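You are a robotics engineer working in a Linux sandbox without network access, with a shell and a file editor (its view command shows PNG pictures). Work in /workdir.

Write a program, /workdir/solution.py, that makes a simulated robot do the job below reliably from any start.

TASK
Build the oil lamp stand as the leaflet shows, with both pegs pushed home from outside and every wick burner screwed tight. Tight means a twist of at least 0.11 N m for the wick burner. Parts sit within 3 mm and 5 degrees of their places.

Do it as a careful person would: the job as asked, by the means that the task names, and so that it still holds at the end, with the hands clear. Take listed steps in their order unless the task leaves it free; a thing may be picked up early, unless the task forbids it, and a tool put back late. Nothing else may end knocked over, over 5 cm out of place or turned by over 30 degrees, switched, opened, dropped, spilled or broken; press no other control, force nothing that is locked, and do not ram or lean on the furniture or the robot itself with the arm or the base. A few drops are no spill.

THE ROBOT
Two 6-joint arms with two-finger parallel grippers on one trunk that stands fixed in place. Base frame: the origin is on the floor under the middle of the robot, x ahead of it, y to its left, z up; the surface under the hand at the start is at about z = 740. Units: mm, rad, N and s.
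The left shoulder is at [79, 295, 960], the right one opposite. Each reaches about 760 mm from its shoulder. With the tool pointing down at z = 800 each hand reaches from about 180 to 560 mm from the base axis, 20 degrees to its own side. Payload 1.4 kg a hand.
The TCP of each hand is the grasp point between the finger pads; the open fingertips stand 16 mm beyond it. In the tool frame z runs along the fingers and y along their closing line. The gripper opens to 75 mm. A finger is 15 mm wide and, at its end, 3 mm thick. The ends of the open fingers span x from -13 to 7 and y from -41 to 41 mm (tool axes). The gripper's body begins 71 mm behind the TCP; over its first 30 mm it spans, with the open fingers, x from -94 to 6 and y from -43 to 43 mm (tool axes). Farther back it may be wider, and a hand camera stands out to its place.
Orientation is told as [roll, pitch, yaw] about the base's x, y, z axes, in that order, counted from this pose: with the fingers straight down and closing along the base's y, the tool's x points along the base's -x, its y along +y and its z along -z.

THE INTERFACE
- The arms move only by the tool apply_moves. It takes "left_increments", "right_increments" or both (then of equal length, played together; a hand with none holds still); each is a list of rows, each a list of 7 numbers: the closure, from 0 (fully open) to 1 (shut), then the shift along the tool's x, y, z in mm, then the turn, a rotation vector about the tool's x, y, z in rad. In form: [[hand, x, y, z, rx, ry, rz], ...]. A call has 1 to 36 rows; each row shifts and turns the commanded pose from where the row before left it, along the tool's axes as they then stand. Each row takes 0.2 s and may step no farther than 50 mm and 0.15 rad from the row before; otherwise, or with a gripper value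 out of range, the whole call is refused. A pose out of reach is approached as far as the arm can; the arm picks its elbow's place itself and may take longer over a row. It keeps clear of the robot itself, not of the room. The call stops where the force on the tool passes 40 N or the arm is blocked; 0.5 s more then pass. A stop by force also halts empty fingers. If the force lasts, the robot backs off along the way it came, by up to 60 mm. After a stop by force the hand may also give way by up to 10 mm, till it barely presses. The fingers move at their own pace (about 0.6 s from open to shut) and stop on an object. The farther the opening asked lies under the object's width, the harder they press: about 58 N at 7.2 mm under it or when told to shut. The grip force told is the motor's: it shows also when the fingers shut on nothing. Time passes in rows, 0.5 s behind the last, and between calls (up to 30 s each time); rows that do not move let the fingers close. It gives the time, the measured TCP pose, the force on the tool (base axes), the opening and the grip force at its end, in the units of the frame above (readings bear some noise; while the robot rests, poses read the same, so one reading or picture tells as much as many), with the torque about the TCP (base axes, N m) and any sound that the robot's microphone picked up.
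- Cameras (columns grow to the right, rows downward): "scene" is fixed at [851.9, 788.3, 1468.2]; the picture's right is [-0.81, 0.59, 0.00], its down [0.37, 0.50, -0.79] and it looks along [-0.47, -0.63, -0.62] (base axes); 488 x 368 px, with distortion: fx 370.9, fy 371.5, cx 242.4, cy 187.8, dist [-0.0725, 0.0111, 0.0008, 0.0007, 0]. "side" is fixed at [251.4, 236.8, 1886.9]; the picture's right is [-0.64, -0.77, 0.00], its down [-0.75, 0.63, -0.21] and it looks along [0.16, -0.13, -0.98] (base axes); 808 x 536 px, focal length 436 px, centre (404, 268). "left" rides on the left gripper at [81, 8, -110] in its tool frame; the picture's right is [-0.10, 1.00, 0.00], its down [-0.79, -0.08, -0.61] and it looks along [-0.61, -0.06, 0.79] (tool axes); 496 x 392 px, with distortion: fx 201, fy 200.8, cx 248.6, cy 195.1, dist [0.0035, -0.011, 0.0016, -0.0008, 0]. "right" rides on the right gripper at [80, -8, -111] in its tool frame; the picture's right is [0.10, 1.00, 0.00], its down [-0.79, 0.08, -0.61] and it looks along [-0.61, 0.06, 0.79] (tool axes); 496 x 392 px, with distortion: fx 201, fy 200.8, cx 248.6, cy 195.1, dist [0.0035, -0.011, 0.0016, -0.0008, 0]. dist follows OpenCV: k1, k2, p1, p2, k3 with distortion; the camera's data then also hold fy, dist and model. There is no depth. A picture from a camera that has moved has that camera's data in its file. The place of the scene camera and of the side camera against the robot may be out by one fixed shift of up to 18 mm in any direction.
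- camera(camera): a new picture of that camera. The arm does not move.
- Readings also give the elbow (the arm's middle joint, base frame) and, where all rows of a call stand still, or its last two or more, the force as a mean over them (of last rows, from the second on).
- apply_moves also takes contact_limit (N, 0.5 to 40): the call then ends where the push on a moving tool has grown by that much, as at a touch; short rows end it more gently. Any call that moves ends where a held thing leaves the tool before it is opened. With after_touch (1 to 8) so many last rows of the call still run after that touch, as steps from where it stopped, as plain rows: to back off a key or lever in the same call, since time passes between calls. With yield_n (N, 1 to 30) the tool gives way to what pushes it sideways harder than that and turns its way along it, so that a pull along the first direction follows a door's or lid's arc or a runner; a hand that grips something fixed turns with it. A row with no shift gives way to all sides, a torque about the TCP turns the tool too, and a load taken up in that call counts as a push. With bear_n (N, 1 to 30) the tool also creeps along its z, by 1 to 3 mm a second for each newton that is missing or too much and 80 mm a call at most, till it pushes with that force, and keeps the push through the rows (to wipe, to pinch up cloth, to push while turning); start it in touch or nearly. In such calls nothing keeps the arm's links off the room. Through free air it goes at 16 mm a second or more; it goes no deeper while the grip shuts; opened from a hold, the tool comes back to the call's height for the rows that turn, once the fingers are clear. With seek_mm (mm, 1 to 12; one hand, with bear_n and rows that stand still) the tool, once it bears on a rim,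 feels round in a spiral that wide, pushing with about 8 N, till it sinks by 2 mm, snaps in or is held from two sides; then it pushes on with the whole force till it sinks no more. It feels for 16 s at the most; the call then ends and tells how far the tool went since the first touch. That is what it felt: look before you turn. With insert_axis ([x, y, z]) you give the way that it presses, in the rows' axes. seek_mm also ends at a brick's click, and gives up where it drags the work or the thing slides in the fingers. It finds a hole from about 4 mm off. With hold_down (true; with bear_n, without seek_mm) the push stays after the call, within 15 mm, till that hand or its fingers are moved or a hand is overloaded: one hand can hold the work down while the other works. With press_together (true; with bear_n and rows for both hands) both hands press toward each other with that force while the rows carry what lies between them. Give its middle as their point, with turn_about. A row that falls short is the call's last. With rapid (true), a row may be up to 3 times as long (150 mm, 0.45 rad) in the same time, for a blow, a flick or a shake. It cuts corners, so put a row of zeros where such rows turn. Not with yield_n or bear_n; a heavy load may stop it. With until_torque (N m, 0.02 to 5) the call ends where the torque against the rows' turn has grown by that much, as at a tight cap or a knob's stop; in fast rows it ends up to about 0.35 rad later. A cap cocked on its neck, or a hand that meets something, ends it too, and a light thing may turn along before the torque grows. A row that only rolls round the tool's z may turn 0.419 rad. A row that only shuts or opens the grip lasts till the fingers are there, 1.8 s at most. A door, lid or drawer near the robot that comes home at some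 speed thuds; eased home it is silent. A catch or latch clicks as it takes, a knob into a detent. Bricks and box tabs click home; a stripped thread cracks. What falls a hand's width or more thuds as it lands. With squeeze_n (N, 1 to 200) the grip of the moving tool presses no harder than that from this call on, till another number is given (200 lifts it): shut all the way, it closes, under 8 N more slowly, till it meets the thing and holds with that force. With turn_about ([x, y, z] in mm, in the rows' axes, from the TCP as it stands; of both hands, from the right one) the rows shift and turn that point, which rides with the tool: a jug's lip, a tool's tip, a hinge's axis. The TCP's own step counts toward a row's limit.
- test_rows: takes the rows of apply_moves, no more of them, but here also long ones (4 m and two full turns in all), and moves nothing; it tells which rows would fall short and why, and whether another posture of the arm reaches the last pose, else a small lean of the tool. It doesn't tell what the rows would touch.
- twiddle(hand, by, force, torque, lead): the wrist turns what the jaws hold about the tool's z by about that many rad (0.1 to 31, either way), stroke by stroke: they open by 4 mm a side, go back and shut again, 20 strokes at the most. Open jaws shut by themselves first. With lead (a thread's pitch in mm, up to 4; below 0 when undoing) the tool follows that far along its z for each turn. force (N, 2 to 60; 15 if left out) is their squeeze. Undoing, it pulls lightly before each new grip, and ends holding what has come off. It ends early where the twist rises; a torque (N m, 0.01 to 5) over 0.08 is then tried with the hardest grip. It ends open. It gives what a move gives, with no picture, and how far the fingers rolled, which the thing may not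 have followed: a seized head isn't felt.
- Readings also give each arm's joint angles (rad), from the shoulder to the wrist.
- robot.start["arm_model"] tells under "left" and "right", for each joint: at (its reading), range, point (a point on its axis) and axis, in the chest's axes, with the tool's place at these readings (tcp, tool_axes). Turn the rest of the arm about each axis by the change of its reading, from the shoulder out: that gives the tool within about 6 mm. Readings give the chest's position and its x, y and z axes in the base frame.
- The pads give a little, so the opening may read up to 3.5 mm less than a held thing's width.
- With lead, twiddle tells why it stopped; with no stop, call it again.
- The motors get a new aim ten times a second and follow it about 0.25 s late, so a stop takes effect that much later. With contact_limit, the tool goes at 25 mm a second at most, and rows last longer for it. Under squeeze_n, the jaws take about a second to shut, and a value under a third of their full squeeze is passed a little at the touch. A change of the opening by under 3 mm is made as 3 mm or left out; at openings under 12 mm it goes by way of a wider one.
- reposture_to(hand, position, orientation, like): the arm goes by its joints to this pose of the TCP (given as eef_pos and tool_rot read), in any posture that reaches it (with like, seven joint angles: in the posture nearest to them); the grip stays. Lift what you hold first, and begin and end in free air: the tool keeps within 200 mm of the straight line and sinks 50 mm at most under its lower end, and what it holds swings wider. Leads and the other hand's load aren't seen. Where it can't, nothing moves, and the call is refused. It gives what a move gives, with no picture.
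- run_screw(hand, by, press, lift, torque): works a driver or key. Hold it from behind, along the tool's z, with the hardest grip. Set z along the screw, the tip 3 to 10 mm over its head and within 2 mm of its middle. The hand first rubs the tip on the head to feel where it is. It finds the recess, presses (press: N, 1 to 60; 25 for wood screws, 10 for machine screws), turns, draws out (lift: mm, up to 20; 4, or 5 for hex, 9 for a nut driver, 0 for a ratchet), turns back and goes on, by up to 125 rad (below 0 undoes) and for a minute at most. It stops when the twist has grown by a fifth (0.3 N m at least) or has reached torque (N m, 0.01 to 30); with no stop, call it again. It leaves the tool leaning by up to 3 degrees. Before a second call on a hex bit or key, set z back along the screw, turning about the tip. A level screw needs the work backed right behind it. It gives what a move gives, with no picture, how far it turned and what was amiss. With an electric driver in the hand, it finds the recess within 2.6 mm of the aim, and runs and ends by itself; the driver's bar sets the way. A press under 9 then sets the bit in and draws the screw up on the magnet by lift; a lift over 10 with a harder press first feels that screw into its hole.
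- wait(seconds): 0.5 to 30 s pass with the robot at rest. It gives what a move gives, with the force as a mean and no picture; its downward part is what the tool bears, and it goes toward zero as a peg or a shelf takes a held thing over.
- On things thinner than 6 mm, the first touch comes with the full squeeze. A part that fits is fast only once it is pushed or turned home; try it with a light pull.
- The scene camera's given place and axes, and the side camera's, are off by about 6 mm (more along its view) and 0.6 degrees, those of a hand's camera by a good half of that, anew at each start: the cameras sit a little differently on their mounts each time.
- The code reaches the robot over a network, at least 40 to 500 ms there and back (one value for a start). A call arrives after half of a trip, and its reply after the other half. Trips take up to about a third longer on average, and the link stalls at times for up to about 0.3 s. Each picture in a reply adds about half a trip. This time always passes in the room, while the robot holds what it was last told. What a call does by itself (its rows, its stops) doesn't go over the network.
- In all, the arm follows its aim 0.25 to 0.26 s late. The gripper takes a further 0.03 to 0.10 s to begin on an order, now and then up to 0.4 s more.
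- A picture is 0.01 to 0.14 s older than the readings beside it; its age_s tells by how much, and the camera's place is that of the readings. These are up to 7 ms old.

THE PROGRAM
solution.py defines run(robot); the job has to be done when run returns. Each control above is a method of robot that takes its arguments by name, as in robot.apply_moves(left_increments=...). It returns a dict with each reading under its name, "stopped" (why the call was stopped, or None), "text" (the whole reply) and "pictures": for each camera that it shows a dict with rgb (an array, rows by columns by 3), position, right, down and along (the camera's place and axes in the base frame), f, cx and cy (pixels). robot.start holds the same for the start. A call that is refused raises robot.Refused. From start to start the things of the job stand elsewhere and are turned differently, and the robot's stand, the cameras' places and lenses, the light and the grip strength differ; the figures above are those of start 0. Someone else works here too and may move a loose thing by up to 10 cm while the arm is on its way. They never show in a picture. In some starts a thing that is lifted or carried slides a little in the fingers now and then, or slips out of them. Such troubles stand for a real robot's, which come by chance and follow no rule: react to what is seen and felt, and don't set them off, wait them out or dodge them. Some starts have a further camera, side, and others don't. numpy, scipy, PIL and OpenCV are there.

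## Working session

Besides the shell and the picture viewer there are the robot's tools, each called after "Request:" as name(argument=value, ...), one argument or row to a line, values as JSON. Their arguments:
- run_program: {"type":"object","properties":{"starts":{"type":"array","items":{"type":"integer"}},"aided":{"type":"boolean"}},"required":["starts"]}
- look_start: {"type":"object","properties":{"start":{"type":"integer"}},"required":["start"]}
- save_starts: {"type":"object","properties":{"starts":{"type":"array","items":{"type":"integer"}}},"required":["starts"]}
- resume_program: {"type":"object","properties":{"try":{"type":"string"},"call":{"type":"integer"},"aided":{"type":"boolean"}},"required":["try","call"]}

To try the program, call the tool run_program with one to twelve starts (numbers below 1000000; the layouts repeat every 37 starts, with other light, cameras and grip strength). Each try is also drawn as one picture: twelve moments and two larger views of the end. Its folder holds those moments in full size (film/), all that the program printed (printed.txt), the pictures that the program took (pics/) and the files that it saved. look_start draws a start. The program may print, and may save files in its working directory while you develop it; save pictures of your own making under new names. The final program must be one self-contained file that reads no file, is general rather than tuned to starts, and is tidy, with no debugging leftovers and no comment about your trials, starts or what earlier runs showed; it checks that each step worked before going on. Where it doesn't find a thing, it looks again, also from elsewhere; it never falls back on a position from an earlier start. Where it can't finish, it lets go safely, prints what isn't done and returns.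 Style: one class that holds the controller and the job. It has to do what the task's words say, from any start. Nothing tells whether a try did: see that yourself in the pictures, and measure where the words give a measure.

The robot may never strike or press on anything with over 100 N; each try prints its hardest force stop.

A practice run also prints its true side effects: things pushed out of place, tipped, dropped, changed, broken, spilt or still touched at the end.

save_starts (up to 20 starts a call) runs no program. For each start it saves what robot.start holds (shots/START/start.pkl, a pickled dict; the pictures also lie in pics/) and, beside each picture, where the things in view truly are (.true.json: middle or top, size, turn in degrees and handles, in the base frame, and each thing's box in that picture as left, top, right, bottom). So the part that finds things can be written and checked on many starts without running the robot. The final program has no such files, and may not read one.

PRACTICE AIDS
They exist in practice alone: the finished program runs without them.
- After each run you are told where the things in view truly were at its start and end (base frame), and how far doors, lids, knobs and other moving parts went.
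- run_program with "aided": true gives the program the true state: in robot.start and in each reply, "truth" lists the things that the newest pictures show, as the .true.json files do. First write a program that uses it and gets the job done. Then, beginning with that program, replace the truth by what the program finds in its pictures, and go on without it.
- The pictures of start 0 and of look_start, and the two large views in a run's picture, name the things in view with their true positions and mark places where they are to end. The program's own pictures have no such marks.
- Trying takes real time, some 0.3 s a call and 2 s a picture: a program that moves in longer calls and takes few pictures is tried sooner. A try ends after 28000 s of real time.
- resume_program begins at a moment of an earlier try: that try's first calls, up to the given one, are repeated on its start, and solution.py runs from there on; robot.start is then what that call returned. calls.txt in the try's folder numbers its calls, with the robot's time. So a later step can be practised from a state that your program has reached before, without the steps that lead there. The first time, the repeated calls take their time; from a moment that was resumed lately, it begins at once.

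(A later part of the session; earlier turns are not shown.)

```bash
cd /workdir && cat src/c_est.py
```

```text
# ---------------------------------------------------------------- controller and job

OFFSETS = np.array([9, 7, 6, 35, 35, 40]) * 1e-3  # how far the joints' zeros may be out
GIVE = np.array([0, -2, -1, -19, -4, 0]) * 1e-3  # how they usually yield to the hand's weight
PLAY = np.array([1.2, 1.2, 1.5, 2.5, 2.5, 3.0]) * 1e-3  # joint error that no calibration explains
MODEL_ERROR = spread(0.12, 0.0012)
STANDOFF, SLACK = 45.0, 9.0  # how far the hand stops short of a part, and each finger beside it
LIFT = 15 * Z
PITCH = 2.0
# Where each hand looks over the table from: x, y, heading and tilt.
LOOKOUTS = [(320, 190, -0.3, 0.1), (300, 130, -0.9, 0.1), (420, 140, -0.6, 0.25), (510, 200, -0.25, 0.25),
            (490, 430, 0, 0.2), (330, 520, 0.8, 0.15), (270, 300, 0.9, 0.05), (300, 390, 0.1, 0.1)]
SQUEEZE = {"post": 40, "rail": 45, "peg": 45, "green": 25, "yellow": 25, "burner": 30, "chimney": 12,
           "finial": 35}


class Setback(Exception):
    """A step did not go as planned."""


class LampStand:
    """The controller of both arms, and the job."""

    def __init__(self, robot):
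        self.robot, self.reading = robot, robot.start
        self.random = np.random.default_rng(0)
        self.covariance, self.nodes, self.things = np.zeros((0, 0)), [], []
        self.steps, self.upset = leaflet(), False
        self.hints, self.losses, self.mishaps = [], [], []
        self.peg_pushes = 0
        self.table_top = 40.0 * (np.abs(CELLS[:, :, 0, :2] - [475, 0]) < [275, 620]).all(-1)
        self.note_clutter(170.0 * (CELLS[:, :, 0, 0] > 200))
        self.arms = [self.new_arm("left", 1), self.new_arm("right", -1)]

    # ------------------------------------------------------------ estimation

    def new_node(self, covariance, **fields):
        """Adds six unknowns to the filter: a frame on a parent, or one value for each joint."""
        count = len(self.covariance)
        self.covariance = np.pad(self.covariance, (0, 6))
        self.covariance[count:, count:] = covariance
        self.nodes.append(Record(at=slice(count, count + 6), **fields))
        return self.nodes[-1]

    def new_arm(self, name, side):
        """An arm of unknown errors. These are known to leave the TCP true at its home place."""
        read_pose = self.read_pose(name)
        arm = Record(name=name, side=side, joints=backward(side, aimed([310, 300 * side, 960], 0, 0)),
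                     mount=inverse(read_pose) @ camera_pose(self.reading["pictures"][name]),
                     table=np.float32([-0.15, 0.09]), lead=np.array([-STICTION, STICTION]),
                     closure=0.0, load=None, parked=False, in_doubt=False)
        arm.offset, arm.give, arm.play = (
            self.new_node(np.diag(size ** 2), value=mean)
            for size, mean in ((OFFSETS, np.zeros(6)), (np.abs(GIVE) + 0.003, GIVE), (PLAY, np.zeros(6))))
        arm.foot = self.new_node(spread([20, 20, 8], 0.003), parent=None, frame=shift(shoulder(side)))
        arm.tool = self.new_node(spread(2, 0.012), parent=arm, frame=np.eye(4))
        arm.camera = self.new_node(spread([2.5, 2, 3.5], 0.005), parent=arm.tool, frame=arm.mount)
        arm.image = self.new_node(spread(0, 0), parent=None, frame=np.eye(4))  # of what it holds
        tool, slopes = self.locate(arm.tool)
        information = np.diag([0.4, 0.4, 0.4, 0, 0, 0])
        self.update(slopes, information, information @ difference(forward(side, arm.joints), tool))
        self.note_joints(arm, backward(side, read_pose))
        arm.aim = arm.joints.copy()
        return arm

    def true_joints(self, arm, joints):
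        return joints + arm.offset.value + arm.play.value + arm.give.value * sag(joints)

    def locate(self, node):
        """The pose of a node in the room, and how it depends on the filter's unknowns."""
        if node is None:
            return np.eye(4), np.zeros((6, len(self.covariance)))
        is_arm = hasattr(node, "joints")
        parent, slopes = self.locate(node.foot if is_arm else node.parent)
        if is_arm:
            joints = self.true_joints(node, node.joints)
            frame = parent @ shift(-shoulder(node.side)) @ forward(node.side, joints)
            turns = jacobian(node.side, joints)
            own = [(node.offset, turns), (node.play, turns),
                   (node.give, turns * sag(joints))]
        else:
            frame, own = parent @ node.frame, [(node, np.eye(6))]
        slopes = lever(frame[:3, 3] - parent[:3, 3]) @ slopes
        for unknown, effect in own:
            slopes[:, unknown.at] += twice(parent[:3, :3]) @ effect
        return frame, slopes

    def where(self, node):
        return self.locate(node)[0]

    def relative(self, node, other):
        """The pose of a node, and how its place against another node depends on the unknowns."""
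        (frame, slopes), (origin, others) = self.locate(node), self.locate(other)
        return frame, slopes - lever(frame[:3, 3] - origin[:3, 3]) @ others

    def update(self, slopes, information, pull):
        """One Kalman step, with a measurement in information form."""
        cross = self.covariance @ slopes.T
        gain = cross @ np.linalg.inv(np.eye(6) + information @ (slopes @ cross + MODEL_ERROR))
        self.covariance -= gain @ information @ cross.T
        self.covariance = (self.covariance + self.covariance.T) / 2
        steps = gain @ pull
        for node in self.nodes:
            if hasattr(node, "value"):
                node.value = node.value + steps[node.at]
            else:
                node.frame = nudged(node.frame, steps[node.at])

    def loosen(self, node, covariance):
        """Makes a node less certain, by a covariance in the room's axes."""
        axes = twice(self.where(node.parent)[:3, :3])
        self.covariance[node.at, node.at] += axes.T @ covariance @ axes

    def attach(self, node, parent):
        """Lets a node ride on another from now on, where it now is."""
        frame, slopes = self.relative(node, parent)
        origin = self.where(parent)
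        change = np.eye(len(self.covariance))
        change[node.at] = twice(origin[:3, :3].T) @ slopes
        self.covariance = change @ self.covariance @ change.T
        node.parent, node.frame = parent, inverse(origin) @ frame

    def assume(self, node, parent, frame, covariance):
        """Forgets where a node was and puts it at a frame on a parent."""
        self.covariance[node.at], self.covariance[:, node.at] = 0, 0
        node.parent, node.frame = parent, frame
        self.loosen(node, covariance)

    def note_joints(self, arm, joints):
        """Takes over new joint readings; the play changes as the joints travel."""
        travel = np.abs(joints - arm.joints)
        kept = np.exp(-travel / 0.4 - travel.sum() / 1.5)
        arm.joints, arm.play.value = joints, arm.play.value * kept
        self.covariance[arm.play.at] *= kept[:, None]
        self.covariance[:, arm.play.at] *= kept
        self.covariance[arm.play.at, arm.play.at] += np.diag((1 - kept ** 2) * PLAY ** 2)

    def new_thing(self, kind, frame, covariance):
        thing = self.new_node(covariance, kind=kind, shape=SHAPES[kind], parent=None, frame=frame,
                              eyes=[], trusted=False, misses=0, votes=0, seen=None, seat=None)
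        self.things.append(thing)
        return thing

    def forget(self, thing):
        for node in self.nodes:
            if getattr(node, "parent", None) is thing:
                self.attach(node, None)
        if thing.seat:
            thing.seat.thing, thing.seat.done = None, False
        self.things.remove(thing)
        self.nodes.remove(thing)
        self.covariance = np.delete(np.delete(self.covariance, thing.at, 0), thing.at, 1)
        for index, node in enumerate(self.nodes):
            node.at = slice(6 * index, 6 * index + 6)

    def sure(self, kind):
        """The parts of a kind that were seen from enough places."""
        return [thing for thing in self.things if thing.kind == kind and thing.trusted]

    def missing(self):
        return [kind for kind, count in COUNTS.items() if len(self.sure(kind)) < count]

    # ------------------------------------------------------------ seeing

    def gap(self, arm):
        return float(self.reading[arm.name + "_finger_gap"])

    def picture(self, arm):
        return self.robot.camera(camera=arm.name)["pictures"][arm.name]

    def view(self, arm, picture):
        """The view that a picture of a hand camera gives, with both hands masked out."""
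        self.note_joints(arm, backward(arm.side, camera_pose(picture) @ inverse(arm.mount)))
        view = view_of(picture, self.where(arm.camera))
        view.arm, tool, gap = arm, self.where(arm.tool), self.gap(arm)
        slider = np.array([[7, 23, -68.5], [7, -35, -68.5], [7, -35, -90], [7, 23, -90]]) + gap / 2 * Y
        housing = np.array([[-5, -44, -72], [-5, 44, -72], [-5, 50, -130], [-5, -50, -130]])
        for corners in (*on_fingers(FINGER, gap), slider * [1, arm.side, 1], housing):
            fill(view.covered, project(view, apply(tool, corners)))
        other = self.other(arm)
        for *centre, radius in np.column_stack(self.balls(other, other.joints, self.gap(other))):
            away = depth(view, np.array(centre))
            if away > 40:
                cv2.circle(view.covered, np.rint(project(view, np.array(centre))).astype(int).tolist(),
                           int((radius + 6) * view.focal[0] / away), 1, -1)
        view.covered = widened(view.covered, 3)
        self.note_table(view)
        return view

    def note_table(self, view):
        """Finds the blue of the table, which all other colours are counted from."""
        grid = np.mgrid[220:760:10, -480:480:10, TABLE:TABLE + 1].reshape(3, -1).T
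        values = read(view.chroma, project(view, grid)[:, None])[:, 0]
        values = values[in_sight(view, grid) & (values[:, 1] - values[:, 0] > 0.14)]
        if len(values) > 150:
            view.arm.table = np.median(values, 0)
        view.table = view.arm.table

    def calibrate_camera(self, view):
        """Finds where the camera sits on the hand, from the outline of the fingers."""
        frame, slopes = self.relative(view.arm.tool, view.arm.camera)
        bare = Record(**{**vars(view), "covered": np.zeros_like(view.covered)})
        found = fit(bare, finger_shape(self.gap(view.arm)), frame,
                    slopes @ self.covariance @ slopes.T + MODEL_ERROR, solids_of([]), self.random)
        if found and found.support > 0.6:
            self.update(slopes, found.information / 4, found.pull / 4)
            view.frame = self.where(view.arm.camera)
        return found

    def blockers(self, but):
        """What can hide a thing: the shelf and all other things, except glass in a hand."""
        clear = [arm.load for arm in self.arms if arm.load and arm.load.kind == "chimney"]
        return solids_of(self.bodies(but, *clear) + [SHELF])

    def match(self, view, thing, doubt=0):
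        """Fits one thing to a view, within its own uncertainty and some further doubt."""
        view.frame = self.where(view.arm.camera)
        frame, slopes = self.relative(view.arm.image if thing is view.arm.load else thing, view.arm.camera)
        covariance = slopes @ self.covariance @ slopes.T + MODEL_ERROR + doubt
        found = fit(view, thing.shape, frame, covariance, self.blockers(thing), self.random)
        if found:
            found.slopes = slopes
            found.good = (found.support > (0.5 if np.all(doubt == 0) else 0.58) and found.weakest > 0.35
                          and (found.colour > 0.3 or thing.trusted and found.support > 0.65 > 2 * found.bare)
                          and found.step @ np.linalg.solve(covariance, found.step) < 25
                          and found.count * found.support > 14)
        return found

    def measure(self, view, thing, doubt=0):
        """Lets the filter learn from a thing in a view, if it is there."""
        found = thing.seen = self.match(view, thing, doubt)
        if not (found and found.good):
            return False
        self.loosen(thing, np.zeros((6, 6)) + 4 * doubt)
        self.update(found.slopes, found.information, found.pull)
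        view.frame = self.where(view.arm.camera)
        if found.support > 0.62 and found.share > 0.5:
            thing.misses = 0
            if all(np.linalg.norm(view.frame[:3, 3] - eye) > 60 for eye in thing.eyes):
                thing.eyes = thing.eyes[-4:] + [view.frame[:3, 3]]
                thing.trusted |= len(thing.eyes) >= (5 if self.toppled(thing) else 2 + (thing.kind == "chimney"))
        if thing.parent is None and thing.kind == "finial" and self.upright(thing):
            self.orient(view, thing)
        if thing.parent is None and thing.kind in ("post", "green", "yellow", "burner") and self.toppled(thing):
            self.reverse(view, thing)
        return True

    def reverse(self, view, thing):
        """Turns a lying part end for end if its outline in all views so far suggests so."""
        middle = shift(thing.shape.solids[0, :3])
        other = thing.frame @ middle @ spin(np.pi * X) @ inverse(middle)
        match = (0.5 - likeness(view, "cloth")) * (1 - (view.covered | silhouette(view, self.bodies(thing))))
        now, then = (match[silhouette(view, [(thing.shape, frame)]) > 0].sum() for frame in (thing.frame, other))
        thing.votes += now - then
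        if thing.votes < 0:
            thing.frame, thing.votes = other, -thing.votes

    def orient(self, view, finial):
        """Turns the finial as its outline in all views so far suggests; edges alone may mislead."""
        frames = shift(finial.frame[:3, 3]) @ turns(36)[:18]
        match = (likeness(view, finial.shape.colour) - 0.5) * (1 - view.covered)
        finial.votes = finial.votes + np.array(
            [match[silhouette(view, [(finial.shape, frame)]) > 0].sum() for frame in frames])
        best = frames[finial.votes.argmax()]
        if abs(best[:3, 0] @ finial.frame[:3, 1]) > 0.25:
            finial.frame = best
            self.loosen(finial, spread(0, [0, 0, 0.15]))

    def sliding(self, thing, size, turn):
        """The doubt about a thing that may have been moved along what it rests on."""
        return spread([size, size, 0], [0, 0, turn * (thing.kind not in ROUND or not self.upright(thing))])

    def upright(self, thing):
        return abs(self.where(thing)[2, 2]) > 0.9

    def toppled(self, thing):
        """Whether a part rests in a way that is unusual for it."""
        return thing.kind != "finial" and self.upright(thing) == (thing.kind == "peg")

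    def state(self):
        return self.covariance.copy(), [dict(vars(node)) for node in self.nodes]

    def restore(self, state):
        self.covariance = state[0].copy()
        for node, fields in zip(self.nodes, state[1]):
            vars(node).update(fields)

    def track(self, view):
        """Measures all things in a view. In doubt, the match that most of them agree with counts."""
        sizes = []
        for thing in self.things:
            points = apply(self.where(thing), thing.shape.skin)
            sizes.append(in_sight(view, points).sum() / np.linalg.norm(points - view.frame[:3, 3], axis=1).mean())
            thing.seen = None
        things = [self.things[index] for index in np.argsort(sizes)[::-1] if sizes[index] > 0.01]
        slopes = [self.relative(thing, view.arm.camera)[1][:3] for thing in things]
        if all(np.trace(each @ self.covariance @ each.T) < 7 ** 2 for each in slopes[:3]):
            for thing in things:
                self.measure(view, thing)
            return
        start, outcomes = self.state(), []
        for first in sorted(things, key=lambda thing: thing.kind in ("base", "rail", "chimney"))[:6]:
            self.restore(start)
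            rest = [thing for thing in [first] + [thing for thing in things if thing is not first]
                    if not self.measure(view, thing)]
            rest = [thing for thing in rest if not self.measure(view, thing) and self.amiss(thing)]
            outcomes.append((sum(thing.seen.support for thing in things if self.found(thing)), self.state()))
            if len(rest) <= len(things) / 6:
                break
        self.restore(max(outcomes, key=lambda each: each[0])[1])
        view.frame = self.where(view.arm.camera)

    def found(self, thing):
        return bool(thing.seen and thing.seen.good)

    def amiss(self, thing):
        """Whether the last view should have shown a thing well, and did not."""
        return bool(thing.seen and not thing.seen.good and thing.seen.share > 0.6 and thing.seen.count > 18)

    def weed(self, view):
        """Follows the loose parts that have shifted, and forgets those that are not there."""
        for thing in list(filter(self.amiss, self.things)):
            bare = thing.seen.bare
            if not thing.trusted:
                self.lose(thing)
            elif thing.parent is None and not self.measure(view, thing, self.sliding(thing, 3, 0.05)):
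                thing.misses += 6 if bare > 0.75 else 3 if bare > 0.5 else 0.5
                if thing.misses > 5 and thing.kind not in ("base", "rail"):
                    self.lose(thing)
        for thing in sorted(self.things, key=lambda thing: len(thing.eyes)):
            if thing.seen and thing.parent is None and thing.kind not in ("base", "rail") and self.clashes(thing):
                self.forget(thing)

    def clashes(self, thing):
        points = apply(self.where(thing), np.vstack([thing.shape.skin, thing.shape.solids[:, :3]]))
        return distance(points, solids_of(self.bodies(thing))).min() < -5

    def lose(self, thing):
        """Forgets a part. If it was ever well seen, the search for it begins at that place."""
        if len(thing.eyes) > 1:
            self.losses.append(self.where(thing)[:3, 3])
        self.forget(thing)

    def guess(self, view, kinds, patch, ignored):
        """Adds the part that explains a patch best, if one does."""
        guesses = sorted(((overlap, kind, frame) for kind in kinds
                          for overlap, frame in propose(view, kind, patch, ignored, TABLE) if overlap > 0.5),
                         key=lambda each: -each[0])
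        best, choice = 0.66, None
        for overlap, kind, rest in guesses[:4]:
            blind = kind == "finial" and rest[2, 2] > 0.9  # the patch may not show how it is turned
            for frame in rest @ turns(10)[:5 if blind else 1]:
                thing = self.new_thing(kind, frame, spread(0.1, 0.002))
                away = np.linalg.norm((frame - view.frame)[:3, 3])
                found = self.match(view, thing, self.sliding(thing, away / 50, 0.2 if blind else 0.12))
                if (found and found.good and np.linalg.eigvalsh(found.information[:2, :2])[0] > 0.05
                        and not self.clashes(thing)):
                    score = found.support + (overlap - 0.75) / 4 - 0.1 * self.toppled(thing)
                    if score > best:
                        best, choice = score, (kind, nudged(frame, found.step * [1, 1, 0, 0, 0, 1]))
                self.forget(thing)
        if choice:
            thing = self.new_thing(*choice, spread(0.1, 0.002))
            self.measure(view, thing, self.sliding(thing, 4, 0.1))
        elif guesses:
            self.hints.insert(0, guesses[0][2][:3, 3])

    def discover(self, view):
        """Looks for the missing parts among the patches that no known part accounts for."""
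        for colour in COLOURS:
            kinds = [kind for kind in self.missing() if SHAPES[kind].colour == colour]
            if not kinds:
                continue
            known = widened(silhouette(view, self.bodies()), 2)
            ignored = known | view.covered
            if {"base", "rail"} <= {thing.kind for thing in self.things}:
                ignored |= backdrop(view, known)
            for patch in patches(view, colour, ignored):
                self.guess(view, kinds, patch, ignored)
        for thing in list(self.things):
            if not thing.trusted and thing.kind not in self.missing():
                self.forget(thing)

    def stand(self):
        """The base and all that is seated on it."""
        return [seat.thing for seat in self.seats() if seat.thing]

    def follow_stand(self, view):
        """Measures all things in a view, and looks farther round if the stand is not where it was."""
        start, stand, outcomes = self.state(), self.stand(), []
        for size in (0, 8, 30):
            self.restore(start)
            if size:
                self.loosen(stand[0], self.sliding(stand[0], size, size / 250))
            self.track(view)
            if sum(map(self.amiss, stand)) <= sum(map(self.found, stand)):
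                return
            outcomes.append(self.state())
        self.restore(outcomes[0])
        view.frame = self.where(view.arm.camera)

    def look(self, arm, picture=None):
        view = self.view(arm, picture or self.picture(arm))
        self.follow_stand(view)
        view.found, view.amiss = sum(map(self.found, self.things)), sum(map(self.amiss, self.things))
        self.weed(view)
        self.discover(view)
        return view

    def note_clutter(self, heights):
        """Keeps the distance of each cell from the unknown things, which stand this high."""
        near = distance(CELLS[:, :, 1].reshape(-1, 3), solids_of(self.bodies())) < 10
        self.heights = heights * ~near.reshape(heights.shape)
        empty = CELLS[..., 2] >= TABLE + self.heights[..., None]
        empty[-1, -1, 0] = False
        self.clutter = np.float32(ndimage.distance_transform_edt(empty) * CELL - CELL)
```

```bash
cd /workdir && cat src/d_mov.py; cat dev/live.py
```

```text
    # ------------------------------------------------------------ reach and clearance

    def other(self, arm):
        return self.arms[arm is self.arms[0]]

    def reach(self, arm, tools, spare=0.03):
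        """The joint readings that truly put the tool at these poses; NaN where none do."""
        foot = arm.foot.frame @ shift(-shoulder(arm.side))
        true = backward(arm.side, inverse(foot) @ tools @ inverse(arm.tool.frame))
        joints = true - arm.offset.value - arm.play.value
        for _ in range(2):
            joints = joints + true - self.true_joints(arm, joints)
        inside = ((joints > LOWEST + spare) & (joints < HIGHEST - spare)).all(-1)
        return np.where((inside & (joints[..., 2] > 0.38 + 2 * spare))[..., None], joints, np.nan)

    def frames(self, arm, joints):
        """The true displacement of the links, and the true pose of the tool."""
        foot = arm.foot.frame @ shift(-shoulder(arm.side))
        frames = foot @ links(arm.side, self.true_joints(arm, joints))
        return frames, frames[..., 5, :, :] @ TOOL @ arm.tool.frame

    def balls(self, arm, joints, gap, load=None):
        """Centres and radii of balls that cover the arm, and what it carries."""
        frames, tool = self.frames(arm, joints)
        hand = [hand_balls(gap)]
        if load:
            hand.append(np.pad(apply(load.frame, load.shape.skin), ((0, 0), (0, 1))))
        groups = [(tool, np.concatenate(hand))]
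        groups += [(frames[..., index, :, :], rows) for index, rows in LINK_BALLS.items()]
        return (np.concatenate([apply(frame, rows[:, :3]) for frame, rows in groups], -2),
                np.concatenate([rows[:, 3] for _, rows in groups]))

    def bodies(self, *but):
        return [(thing.shape, self.where(thing)) for thing in self.things if thing not in but]

    def clearance(self, arm, joints, gap, solids, load=None):
        """For each posture, the least room between the arm and anything else."""
        centres, radii = self.balls(arm, joints, gap, load)
        points, hand = centres.reshape(-1, 3), hand_balls(gap)
        room = np.minimum(distance(points, solids), points[:, 2] - TABLE + 2)
        room = np.minimum(room, sample(self.clutter, points))
        as_read = apply(forward(arm.side, joints), hand[:, :3])  # by this the robot guards itself
        guard = distance(as_read.reshape(-1, 3), solids_of(TRUNK)).reshape(as_read.shape[:-1])
        return np.minimum((room.reshape(centres.shape[:-1]) - radii).min(-1),
                          (guard - hand[:, 3]).min(-1))

    def limbs(self, arm, margin):
        """An arm as a few coarse bodies."""
        centres, radii = self.balls(arm, arm.joints, self.gap(arm))
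        fingers = apply(self.where(arm.tool), np.array([[-20, 0, -35]]))[0]
        return [(Record(solids=[np.r_[centre, [radius + margin] * 3, 1]]), np.eye(4))
                for centre, radius in [*zip(centres, radii), (fingers, 30)] if radius > 15]

    def obstacles(self, arm):
        """All that a moving arm has to keep off: the things, the trunk and the other arm."""
        return solids_of(self.bodies(arm.load) + TRUNK + self.limbs(self.other(arm), 15))

    def route(self, arm, goal, gap):
        """Postures that lead the arm to a goal, clear of everything."""
        solids, ends = self.obstacles(arm), np.array([arm.joints, goal])
        tools = self.frames(arm, ends)[1]
        inward = unit((shoulder(arm.side) - tools[:, :3, 3]) * [1, 1, 0])
        moves = [shift(up * Z + back * inward) @ tools
                 for up in (25, 60, 110, 170, 240) for back in (0, 50, 120, 200)]
        swings = self.random.uniform(*np.sort(ends[:, 0]) + [-0.3, 0.3], 40) * -arm.side
        places = shoulder(arm.side) + apply(spin(swings[:, None] * Z), self.random.uniform(
            [[220, 0, -60]], [[520, 0, 160]], (40, 1, 3)))[:, 0]
        moves.append(aimed(places, swings, self.random.uniform(0, 0.9, 40)))
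        stops = self.reach(arm, np.concatenate(moves))
        stops = stops[np.isfinite(stops[:, 0])]
        margin = 22.0
        stops = np.concatenate([ends, stops[self.clearance(arm, stops, gap, solids, arm.load) > 8]])
        tight = np.minimum(self.clearance(arm, ends, gap, solids, arm.load) - 2, margin)
        costs = np.linalg.norm((stops[:, None] - stops) * SWEEP, axis=-1) + 15
        checked = {}
        for least in (margin, 8.0, 3.0):
            open_costs = costs.copy()
            for _ in range(120):
                before = csgraph.dijkstra(open_costs, indices=1, return_predecessors=True)[1]
                if before[0] < 0:
                    break
                way = [0]
                while way[-1] != 1:
                    way.append(before[way[-1]])
                for leg in zip(way, way[1:]):
                    if leg not in checked:
                        postures = np.linspace(*stops[list(leg)], int(costs[leg] / 10) + 2)
                        away = np.linalg.norm((postures[:, None] - ends) * SWEEP, axis=-1)
                        checked[leg] = (self.clearance(arm, postures, gap, solids, arm.load),
                                        (tight + 0.15 * away).min(1))
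                    room, allowed = checked[leg]
                    if (room < np.minimum(allowed, least)).any():
                        open_costs[leg] = open_costs[leg[::-1]] = np.inf
                        break
                else:
                    return stops[way]
        raise Setback("no clear way for the %s arm" % arm.name)

    # ------------------------------------------------------------ moving

    def read_pose(self, name):
        turn = Rotation.from_euler("xyz", self.reading[name + "_tool_rot"]).as_matrix()
        return pose(turn, self.reading[name + "_eef_pos"]) @ DOWN

    def take(self, reply):
        self.reading = reply
        for arm in self.arms:
            joints = backward(arm.side, self.read_pose(arm.name))
            told = np.delete(reply[arm.name + "_joint angles"], 2)
            self.note_joints(arm, joints if np.abs(joints - told).max() < 0.003 else told)
        return reply

    def send(self, aims, **options):
        """Plays lists of commanded postures, one list for each arm that is to move.

        Gives the reason if the robot stopped on the way.
        """
        paths = [np.vstack([arm.aim, path]) for arm, path in aims]
        while True:
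            rows = [rows_between(forward(arm.side, path)) for (arm, _), path in zip(aims, paths)]
            long = np.flatnonzero(np.max([np.linalg.norm(each.reshape(-1, 2, 3), axis=2) / [48, 0.145]
                                          for each in rows], (0, 2)) > 1)
            if not len(long):
                break
            paths = [np.insert(path, long + 1, (path[long] + path[long + 1]) / 2, 0) for path in paths]
        for first in range(0, len(rows[0]), 36):
            for (arm, _), path, each in zip(aims, paths, rows):
                options[arm.name + "_increments"] = [[arm.closure, *row]
                                                     for row in each[first:first + 36].tolist()]
                arm.aim = path[:first + 37][-1]
            if reason := self.take(self.robot.apply_moves(**options))["stopped"]:
                for arm, _ in aims:
                    self.relax(arm)
                return reason
        return None

    def with_lead(self, arm, path):
        """Commands that make the joints follow a path although they stick."""
        pull, result = np.zeros(6), []
        for step, joints in zip(np.diff(path, axis=0, prepend=[arm.joints]), path):
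            pull = np.clip(pull + step / 0.0012, -1, 1)
            result.append(joints + arm.lead.mean(0) + pull * (arm.lead[1] - arm.lead[0]) / 2)
        arm.pull = pull
        return np.clip(result, LOWEST + 0.003, HIGHEST - 0.003)

    def follow(self, ways, pace, learn=True):
        """Moves arms together along lists of postures, at so many mm a row at most."""
        lengths = np.max([np.linalg.norm(np.diff(way, axis=0) * SWEEP, axis=1) for _, way in ways], 0)
        marks = np.r_[0, np.cumsum(lengths + 1e-6)]
        time = np.linspace(0, 1, int(1.5 * marks[-1] / pace) + 3)[1:]
        share = np.r_[time * time * (3 - 2 * time), 1]
        aims = [(arm, self.with_lead(arm, np.column_stack(
            [np.interp(share * marks[-1], marks, column) for column in np.transpose(way)])))
            for arm, way in ways]
        if reason := self.send(aims):
            raise Setback(reason)
        for arm, way in ways if learn else ():
            short = way[-1] - arm.joints
            if np.abs(short).max() > 0.014:
                self.relax(arm)
            else:
                arm.lead = arm.lead + short * (0.1 + 0.3 * np.array([arm.pull < -0.9, arm.pull > 0.9]))
                arm.lead = np.clip(arm.lead, [-2 * STICTION, 0 * STICTION], [0 * STICTION, 2 * STICTION])

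    def relax(self, arm):
        """Commands the arm to be just where it is, after a call that changed its command."""
        arm.aim = arm.joints + arm.lead.mean(0)
        tool = forward(arm.side, arm.aim)
        self.take(self.robot.reposture_to(
            hand=arm.name, position=tool[:3, 3].tolist(), like=np.insert(arm.aim, 2, 0).tolist(),
            orientation=Rotation.from_matrix((tool @ DOWN)[:3, :3]).as_euler("xyz").tolist()))

    def through(self, arm, tools):
        """The present posture, and those that take the tool on through these poses."""
        way = self.reach(arm, tools, spare=0.0)
        if np.isnan(way).any():
            raise Setback("out of the %s arm's reach" % arm.name)
        return np.vstack([arm.joints, way])

    def glide(self, arm, tool, pace=12.0, learn=True):
        self.follow([(arm, self.through(arm, between(self.where(arm.tool), tool)))], pace, learn)

    def travel(self, arm, tool, gap=None, alone=True):
        if alone:
            self.park(self.other(arm))
        arm.parked, goal = False, self.reach(arm, tool, spare=0.0)
        if np.isnan(goal).any():
            raise Setback("out of the %s arm's reach" % arm.name)
        cramped = gap and self.clearance(arm, arm.joints, gap, self.obstacles(arm)) < 4
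        if gap is not None and not cramped:
            arm.closure = 1 - gap / OPENING
        self.follow([(arm, self.route(arm, goal, self.gap(arm) if gap is None or cramped else gap))], 35.0)
        if cramped:
            self.fingers([arm], gap)

    def park(self, arm):
        if not arm.parked:
            self.travel(arm, aimed([290, 430 * arm.side, 1000], 0.2 * arm.side, 0.15), OPENING, alone=False)
            arm.parked = True

    def miss(self, arm, tool, point=np.eye(4)):
        """The step that a point on the tool still has to make for the tool to be at a pose."""
        return difference(tool @ point, self.where(arm.tool) @ point)

    def settle(self, arm, tool, tolerance, point=np.eye(4), tries=4):
        """Corrects the tool's pose till a point on it is within a tolerance; counts the moves."""
        for count in range(tries):
            if np.linalg.norm(self.miss(arm, tool, point) * [1, 1, 0.5, 25, 25, 25]) < tolerance:
                return count
            self.glide(arm, tool)
        return tries

    def fingers(self, arms, gap, **options):
        for arm in arms:
            arm.closure = float(np.clip(1 - gap / OPENING, 0, 1))
        self.send([(arm, [arm.aim] * 4) for arm in arms], **options)

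    def loaded(self, arm, joints, wrench):
        """The command that makes the arm, in a posture, bear on something with a force and torque."""
        torques = wrench @ jacobian(arm.side, self.true_joints(arm, joints))
        bend = torques / STIFFNESS
        return joints + arm.lead.mean(0) + bend + np.clip(bend / 0.01, -1, 1) * STICTION

    def press(self, pushes):
        """Pushes with (arm, force, point) for a moment, and eases off again."""
        aims = []
        for arm, force, point in pushes:
            wrench = np.r_[force, np.cross(point - self.where(arm.tool)[:3, 3], force)]
            aims.append((arm, [self.loaded(arm, arm.joints, share * wrench)
                               for share in (0.2, 0.4, 0.6, 0.8, 1, 1)]))
        self.send(aims)
        self.send([(arm, np.linspace(arm.aim, arm.joints + arm.lead.mean(0), 4)[1:])
                   for arm, _, _ in pushes])

from dbg import *
import os,glob,traceback,functools
class Live(LampStand):
    def ev(s,*t):
        with open('ev.txt','a') as f: print(f"{s.robot.n+s.__dict__.get('n0',0):4d} {s.reading['clock']:6.1f}",*t,file=f)
    def nm(s,t): return t.kind+str(F(s.where(t)[:3,3],0))
    def look(s,a,picture=None):
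        v=super().look(a,picture)
        if not s.__dict__.get('mapping'):
            n=s.robot.n+s.__dict__.get('n0',0);who=[f.name for f in traceback.extract_stack()[:-1] if f.filename.endswith('job.py')][-3:]
            os.makedirs('o',exist_ok=True);cv2.imwrite(f'o/{n}.jpg',overlay(s,v,2,label=f'{n} {a.name} '+'>'.join(who)),[1,80])
            L=a.load;x=''
            if L: x=f' load {L.kind} '+(f'sup{L.seen.support:.2f} n{L.seen.count} col{L.seen.colour:.2f} w{L.seen.weakest:.2f} step{F(L.seen.step*[1,1,1,57,57,57])}' if L.seen else 'unseen')
            s.ev('  look',a.name[0],'>'.join(who[-2:]),f'{v.found}/{v.amiss}',[f'{t.kind}:{t.seen.support:.2f}/{t.seen.colour:.2f}/{t.seen.weakest:.2f}/b{t.seen.bare:.1f}' for t in s.things if s.amiss(t)] or '',x)
        return v
    def take(s,r):
        if r['stopped']: s.ev('  STOP',r['stopped'],txt(r)[:160])
        return super().take(r)
    def relax(s,a):
        s.ev('  relax',a.name[0],sys._getframe(1).f_code.co_name,F((a.aim-a.joints)*1e3,0));super().relax(a)
    def map_out(s,t):
        s.mapping=True;v=super().map_out(t);s.mapping=False;return v
    def measure(s,v,t,doubt=0):
        c=sys._getframe(1).f_code.co_name;r=super().measure(v,t,doubt)
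        if c=='check_load': s.ev('  SLID',t.kind,F(t.seen.step[:3]),round(t.seen.support,2))
        return r
    def witness(s,a):
        t=a.load;b=t.frame
        try: super().witness(a)
        finally: s.ev('  WITNESS',t.kind,D(t.frame@shift(20*Z),b@shift(20*Z)))
    def track(s,v):
        super().track(v)
        if sys._getframe(1).f_code.co_name=='witness':
            n=s.robot.n+s.__dict__.get('n0',0);cv2.imwrite(f'o/{n}.jpg',overlay(s,v,2,label=f'{n} witness'),[1,80]);t=s.other(v.arm).load
            s.ev('  wit',t.seen and f'{t.seen.good} sup{t.seen.support:.2f} n{t.seen.count} w{t.seen.weakest:.2f}')
    def squeeze_pegs(s,p):
        s.pushers=p
        try: r=super().squeeze_pegs(p)
        finally: s.pushers=None
        s.ev('  left',round(r,1));return r
    def reverse(s,v,t):
        b=t.frame;super().reverse(v,t)
        if t.frame is not b: s.ev('  REVERSED',s.nm(t),round(t.votes))
    def note_map(s,*v): s.ev('map',*v)
    def note_stroke(s,a,h,f,tw): s.ev(f'  stroke h{h:.2f} f{f} tw{tw:.3f} lag{F(a.lag*1e3,0)} F{s.reading[a.name+"_force"]}')
    def survey(s):
        if s.things: return
        super().survey();s.ev('survey',len(s.things),'missing',s.missing())
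        T=truth_of(startno());e=[]
        for k,f in T:
            d=[np.linalg.norm(apply(s.where(t),t.shape.skin.mean(0)[None])-apply(f,SHAPES[k].skin.mean(0)[None])) for t in kinds(s,k)];e.append(min(d+[99]))
        s.ev('err',F(e))
        if not s.missing(): pickle.dump((s.table_top,s.heights,[(t.kind,s.where(t)) for t in s.things]),open(f'/workdir/v/lay{startno()%37}.pkl','wb'))
    def ck(s):
        n=s.robot.n+s.__dict__.get('n0',0);d={k:v for k,v in vars(s).items() if k not in('robot','clutter')};d['n0']=n
        pickle.dump(d,open(f'ck_{n}_{s.reading["clock"]:.2f}.pkl','wb'));s.ev('CK',n)
    def advance(s,step):
        if s.robot.n>int(open('/workdir/dev/limit.txt').read()): raise KeyError('limit')
        s.ck();t0=time.process_time()
        try: super().advance(step)
        except Exception as e:
            s.ev('SETBACK',type(e).__name__,str(e)[:200],'>'.join(f.name for f in traceback.extract_tb(e.__traceback__) if f.filename.endswith('job.py')));raise
    def carry_out(s,m):
        g=s.where(m.thing)@m.turn@m.grip;e=m.end.frame@m.grip;tl=lambda g:round(np.degrees(np.arccos(-g[2,2])))
        s.ev('MOVE',s.nm(m.thing),m.arm.name,'->','seat' if m.end.seat else 'stop',F(m.end.frame[:3,3],0),'w',m.width,'tilt',tl(g),tl(e));super().carry_out(m)
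    def shut_on(s,arms,t,w):
        try: super().shut_on(arms,t,w)
        finally: s.ev('  shut',[s.gap(a) for a in arms],w)
    def O(s,t,seat): return F(s.offset(t,seat)*[1,1,1,57.3,57.3,57.3])
    def sink(s,a,seat,h):
        b=s.O(a.load,seat);super().sink(a,seat,h);s.ev('  sink',h,b,s.O(a.load,seat),s.reading[a.name+'_force'])
    def feel_round(s,a,seat,d):
        b=s.O(a.load,seat);super().feel_round(a,seat,d);s.ev('  feel',b,s.O(a.load,seat))
    def enter(s,a,seat):
        s.cur=seat;a.in_doubt|=os.path.exists('/workdir/dev/always')
        try: super().enter(a,seat)
        finally: s.cur=None
    def glide(s,a,tool,pace=12.,learn=True):
        c=s.__dict__.get('cur');b=c and pace==5 and s.O(a.load,c)
        super().glide(a,tool,pace,learn)
        if b: s.ev('  tap rim',c.rim,b[:3],s.O(a.load,c),'up',round(s.seat_pose(c)[2,0]))
    def confirm(s,t,seat):
        b=s.O(t,seat)
        try: super().confirm(t,seat)
        finally: s.ev('  confirm',t.kind,b,s.O(t,seat))
    def move_rail(s,rail,*fr,**k):
        super().move_rail(rail,*fr,**k);s.ev('  rail',F(s.rail_ends(rail,s.steps[2][0])),s.O(rail,s.steps[2][0])[3],[s.reading[a.name+'_force'] for a in s.arms])
    def press(s,p):
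        b=[s.where(a.tool) for a,_,_ in p];super().press(p)
        s.ev('  press',[(round(np.linalg.norm(f)),F((s.where(a.tool)-q)[:3,3]@unit(f))) for (a,f,_),q in zip(p,b)],[F(s.miss(e.arm,s.seat_pose(e.seat)@e.frame)[:3]@-e.out) for e in s.__dict__.get('pushers') or []])
    def push_pegs(s,seats):
        s.ev('PUSH',[s.O(q.thing,q) for q in seats])
        try: super().push_pegs(seats)
        finally: s.ev('  pushed',[s.O(q.thing,q) for q in seats])
    def screw(s,seat): s.ev('SCREW',s.nm(seat.thing));super().screw(seat)
    def screwing_grip(s,b):
        r=super().screwing_grip(b);s.ev('  grip',r[0].name,'tilt',round(np.degrees(np.arccos(-r[1].frame[2,2]))),F(r[2:],2));return r
    def rescue(s,step):
        m=super().rescue(step)
        if m: s.ev('RESCUE')
        return m
    def fit_rail(s,*a): s.ev('RAIL');super().fit_rail(*a)
    def lose(s,t): s.ev('  LOSE',s.nm(t),sys._getframe(1).f_code.co_name);super().lose(t)
    def recover(s):
        s.ev('RECOVER')
        try: super().recover()
        except Exception as e:
            s.ev('SETBACK',type(e).__name__,str(e)[:200],'>'.join(f.name for f in traceback.extract_tb(e.__traceback__) if f.filename.endswith('job.py')));raise
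        s.ev('  missing',s.missing())
def load(path,robot,cls=Live):
    j=cls.__new__(cls);j.__dict__.update(pickle.load(open(path,'rb')));j.robot=robot
    for t in j.things: t.shape=SHAPES[t.kind];t.seen=None
    for q,n in zip(j.seats(),[q for st in leaflet() for q in st]): vars(q).update({k:v for k,v in vars(n).items() if k not in('on','thing','done')})
    for k,v in dict(mishaps=[],peg_pushes=0,losses=[]).items(): vars(j).setdefault(k,v)
    for a in j.arms: vars(a).setdefault('in_doubt',False)
    j.note_clutter(j.heights);return j
def run(robot,cls=Live):
    c=robot.start['clock']
    if c>0:
        P=glob.glob(f'/workdir/runs/*_start{startno()}*/ck_*_*.*.pkl');P=[p for p in P if abs(float(p[:-4].split('_')[-1])-c)<12]
        p=min(P,key=lambda p:np.abs(np.subtract(*[r['left_eef_pos']+r['right_eef_pos'] for r in(pickle.load(open(p,'rb'))['reading'],robot.start)])).sum())
        j=load(p,Tap(robot),cls);j.ev('resumed',p)
    else: j=cls(Tap(robot))
    try: j.build();j.finish()
    except Exception: j.ev(traceback.format_exc());print(traceback.format_exc()[-600:])
    j.ev('END',[q.kind for q in j.seats() if not q.done]);j.ck()
```

```bash
cd /workdir && for r in 101 92 81 105 96 89; do echo == $r; grep "confirm peg\|PUSH\|pushed\|  left" runs/033_start$r/ev.txt | cut -c1-170; done; for r in 101 81; do echo == $r; grep "stroke\|SCREW\|  grip\|SETBACK" runs/033_start$r/ev.txt | awk '{ if ($3=="stroke") printf "%s/%s/%s ", $4,$5,$6; else print "\n" $0}' | cut -c1-420; done
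```

```text
== 101
 233  459.4   confirm peg [0.1, -0.4, 10.4, -0.1, -0.4, -0.2] [0.0, -0.1, 10.4, 0.2, -0.3, -0.3]
 300  614.9   confirm peg [2.7, 0.9, 11.4, 0.2, 0.1, 0.1] [0.3, 0.2, 12.8, -0.3, 0.5, -0.0]
 300  614.9 PUSH [[0.0, -0.1, 10.4, 0.2, -0.3, -0.3], [0.3, 0.2, 12.8, -0.3, 0.5, -0.0]]
 317  645.0   left -1.2
 329  676.4   pushed [[-0.1, -0.4, -1.0, 0.3, -0.2, -0.1], [0.0, -0.1, -0.0, 0.2, 0.1, 0.0]]
== 92
 228  418.2   confirm peg [-0.7, 0.2, 12.5, -0.7, 0.0, -0.3] [-0.1, 0.1, 12.9, -0.8, -0.1, -0.2]
 264  477.2   confirm peg [0.7, -0.1, 10.6, 0.0, 0.1, 0.6] [0.1, -0.0, 10.4, 0.1, 0.1, 0.6]
 264  477.2 PUSH [[-0.1, 0.1, 12.9, -0.8, -0.1, -0.2], [0.1, -0.0, 10.4, 0.1, 0.1, 0.6]]
 284  513.2   left -0.8
 295  545.8   pushed [[0.1, -0.1, -1.3, 0.3, 0.2, 0.2], [-0.3, -0.4, -0.1, 0.4, -0.3, -0.2]]
== 81
 214  373.6   confirm peg [-0.4, 1.0, 11.4, -0.5, -0.1, -0.1] [-0.0, 0.3, 11.6, -1.1, -0.2, 0.1]
 258  453.6   confirm peg [0.6, 0.8, 10.4, -0.2, -0.0, 0.4] [0.1, 0.2, 10.7, -0.6, 0.1, 0.3]
 258  453.6 PUSH [[-0.0, 0.4, 11.6, -1.1, -0.2, 0.1], [0.1, 0.2, 10.7, -0.6, 0.1, 0.3]]
 277  482.7   left -2.5
 287  510.6   pushed [[0.2, 0.1, -1.4, -0.2, 0.2, 0.2], [-0.1, -0.1, 0.2, -0.1, -0.1, -0.0]]
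== 105
 247  468.8   confirm peg [0.0, 0.2, 11.3, 0.0, -0.4, -0.2] [-0.0, 0.1, 11.4, -0.1, -0.3, -0.2]
 291  553.9   confirm peg [1.5, 0.1, 13.2, -0.4, 0.1, 0.0] [0.1, 0.0, 14.2, -0.3, 0.1, 0.0]
 291  553.9 PUSH [[-0.0, 0.1, 11.3, -0.0, -0.5, -0.1], [0.1, 0.0, 14.2, -0.3, 0.1, 0.0]]
 309  585.3   left -2.5
 321  620.8   pushed [[0.1, -0.1, -0.9, 0.2, 0.2, -0.1], [-0.1, -0.3, 0.1, 0.5, -0.1, -0.0]]
== 96
 214  429.3   confirm peg [0.7, -0.1, 9.0, 0.3, 0.2, 0.2] [0.1, -0.1, 9.4, 0.4, 0.3, 0.2]
 271  550.5   confirm peg [-0.4, 0.2, 10.2, 0.2, -0.1, -0.0] [-0.0, 0.0, 10.4, 0.1, -0.1, -0.0]
 271  550.5 PUSH [[-0.0, 0.0, 10.4, 0.1, -0.1, -0.0], [0.1, -0.1, 9.4, 0.4, 0.3, 0.2]]
 288  586.4   left -0.8
 298  616.2   pushed [[0.0, -0.2, -0.1, 0.3, 0.1, 0.2], [-0.2, -0.3, -0.4, 0.3, -0.3, -0.0]]
== 89
 207  368.5   confirm peg [-0.9, 1.0, 10.0, -0.3, -0.1, -0.2] [-0.1, 0.3, 10.5, -0.8, -0.2, -0.0]
 244  441.7   confirm peg [2.9, 1.2, 14.5, -0.0, -1.1, 0.9] [0.2, 0.3, 16.9, -0.7, -0.7, 0.5]
 244  441.7 PUSH [[-0.1, 0.2, 10.5, -0.7, -0.3, 0.0], [0.2, 0.3, 16.9, -0.7, -0.7, 0.5]]
 262  467.8   left -0.5
 276  504.1   pushed [[0.0, -0.0, -0.9, -0.1, -0.1, 0.1], [0.0, 0.0, 0.0, 0.0, 0.0, 0.0]]
== 101

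 576 1200.9 SCREW burner[402.0, -94.0, 873.0]

 576 1200.9   grip right tilt 0 [8.12, 5.76]
h6.25/f11/tw0.060 h5.82/f18/tw0.040 h5.26/f18/tw0.040 h4.59/f18/tw0.080 h3.87/f18/tw0.100 h3.05/f18/tw0.120 h2.17/f18/tw0.120 h1.42/f18/tw0.120 h0.49/f22/tw0.140 h-0.12/f26/tw0.160 h-0.12/f30/tw0.200 h0.29/f32/tw0.170 h0.16/f32/tw0.250 
 721 1558.1 SCREW burner[401.0, 1.0, 873.0]

 721 1558.1   grip right tilt 10 [8.12, 5.76]
h5.97/f11/tw0.110 h5.44/f18/tw0.080 h4.86/f18/tw0.080 h4.20/f18/tw0.090 h3.61/f18/tw0.060 h3.04/f18/tw0.090 h2.23/f18/tw0.080 h1.45/f18/tw0.140 h0.62/f18/tw0.150 h-1.01/f22/tw0.150 h-1.41/f26/tw0.230 
 854 1890.3 SCREW burner[403.0, -171.0, 872.0]

 854 1890.3   grip right tilt 0 [7.85, 5.5]
h6.00/f11/tw0.090 h5.29/f18/tw0.120 h4.43/f18/tw0.080 h3.69/f18/tw0.090 h2.91/f18/tw0.080 h2.16/f18/tw0.090 h1.40/f18/tw0.100 h0.65/f18/tw0.140 h-0.00/f22/tw0.140 h-0.00/f26/tw0.170 h0.00/f30/tw0.200 h-0.49/f32/tw0.190 h-0.35/f32/tw0.190 h-0.18/f32/tw0.190 h-0.07/f32/tw0.200 h-0.04/f32/tw0.210 
1012 2307.1 SCREW burner[403.0, 78.0, 872.0]

1012 2307.1   grip left tilt 0 [6.81, 4.45]
h5.13/f11/tw0.100 h4.75/f18/tw0.100 h4.21/f18/tw0.090 h3.63/f18/tw0.060 h3.03/f18/tw0.070 h2.44/f18/tw0.070 h1.66/f18/tw0.040 h0.87/f18/tw0.110 h0.25/f22/tw0.200 h-0.37/f26/tw0.190 h-0.18/f30/tw0.150 h0.05/f32/tw0.220 
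== 81

 500  882.7 SCREW burner[493.0, 157.0, 873.0]

 500  882.7   grip left tilt 10 [7.07, 4.71]
h6.15/f11/tw0.080 h5.38/f18/tw0.060 h4.68/f18/tw0.050 h4.07/f18/tw0.040 h3.31/f18/tw0.060 h2.64/f18/tw0.050 h1.95/f18/tw0.100 h1.20/f18/tw0.180 h0.40/f22/tw0.230 h-0.44/f26/tw0.200 h-0.12/f30/tw0.190 h0.25/f32/tw0.190 h-0.16/f32/tw0.200 h-0.10/f32/tw0.220 
 656 1237.8 SCREW burner[495.0, 82.0, 873.0]

 656 1237.8   grip left tilt 20 [7.07, 4.71]
h6.21/f11/tw0.070 h5.46/f18/tw0.090 h4.73/f18/tw0.080 h3.98/f18/tw0.100 h3.12/f18/tw0.040 h2.40/f18/tw0.070 h1.54/f18/tw0.090 h0.79/f18/tw0.150 h0.31/f22/tw0.190 h0.18/f26/tw0.190 h0.13/f30/tw0.270 
 799 1565.6 SCREW burner[502.0, -92.0, 873.0]

 799 1565.6   grip right tilt 20 [7.85, 5.5]
h5.75/f11/tw0.070 h4.54/f18/tw0.040 h3.33/f18/tw0.050 h2.40/f18/tw0.050 h1.65/f18/tw0.060 h1.00/f18/tw0.060 h0.32/f22/tw0.080 h-0.19/f26/tw0.210 
 913 1816.5 SCREW burner[498.0, -16.0, 872.0]

 913 1816.5   grip right tilt 30 [7.85, 5.76]
h6.04/f11/tw0.050 h5.85/f18/tw0.080 h5.36/f18/tw0.090 h4.76/f18/tw0.070 h4.16/f18/tw0.060 h3.59/f18/tw0.070 h2.94/f18/tw0.070 h2.23/f18/tw0.060 h1.64/f18/tw0.110 h0.96/f18/tw0.150 h0.29/f22/tw0.160 h0.00/f26/tw0.150 
1023 2092.6 SETBACK Setback stopped in row 19 (right hand): the arm was blocked; the commanded pose is now the measured one advance>screw>stroke

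1027 2098.3 SCREW burner[500.0, -17.0, 867.0]

1027 2098.3   grip left tilt 45 [6.02, 4.45]
h-0.49/f11/tw0.140 h-0.54/f26/tw0.170 
1054 2165.7 SETBACK Setback stopped in row 8 (left hand): the arm was blocked; the commanded pose is now the measured one advance>screw>stroke

1058 2171.9 SCREW burner[500.0, -15.0, 866.0]

1058 2171.9   grip left tilt 45 [6.02, 4.45]
h-0.59/f11/tw0.040 h-0.37/f26/tw0.240 
```

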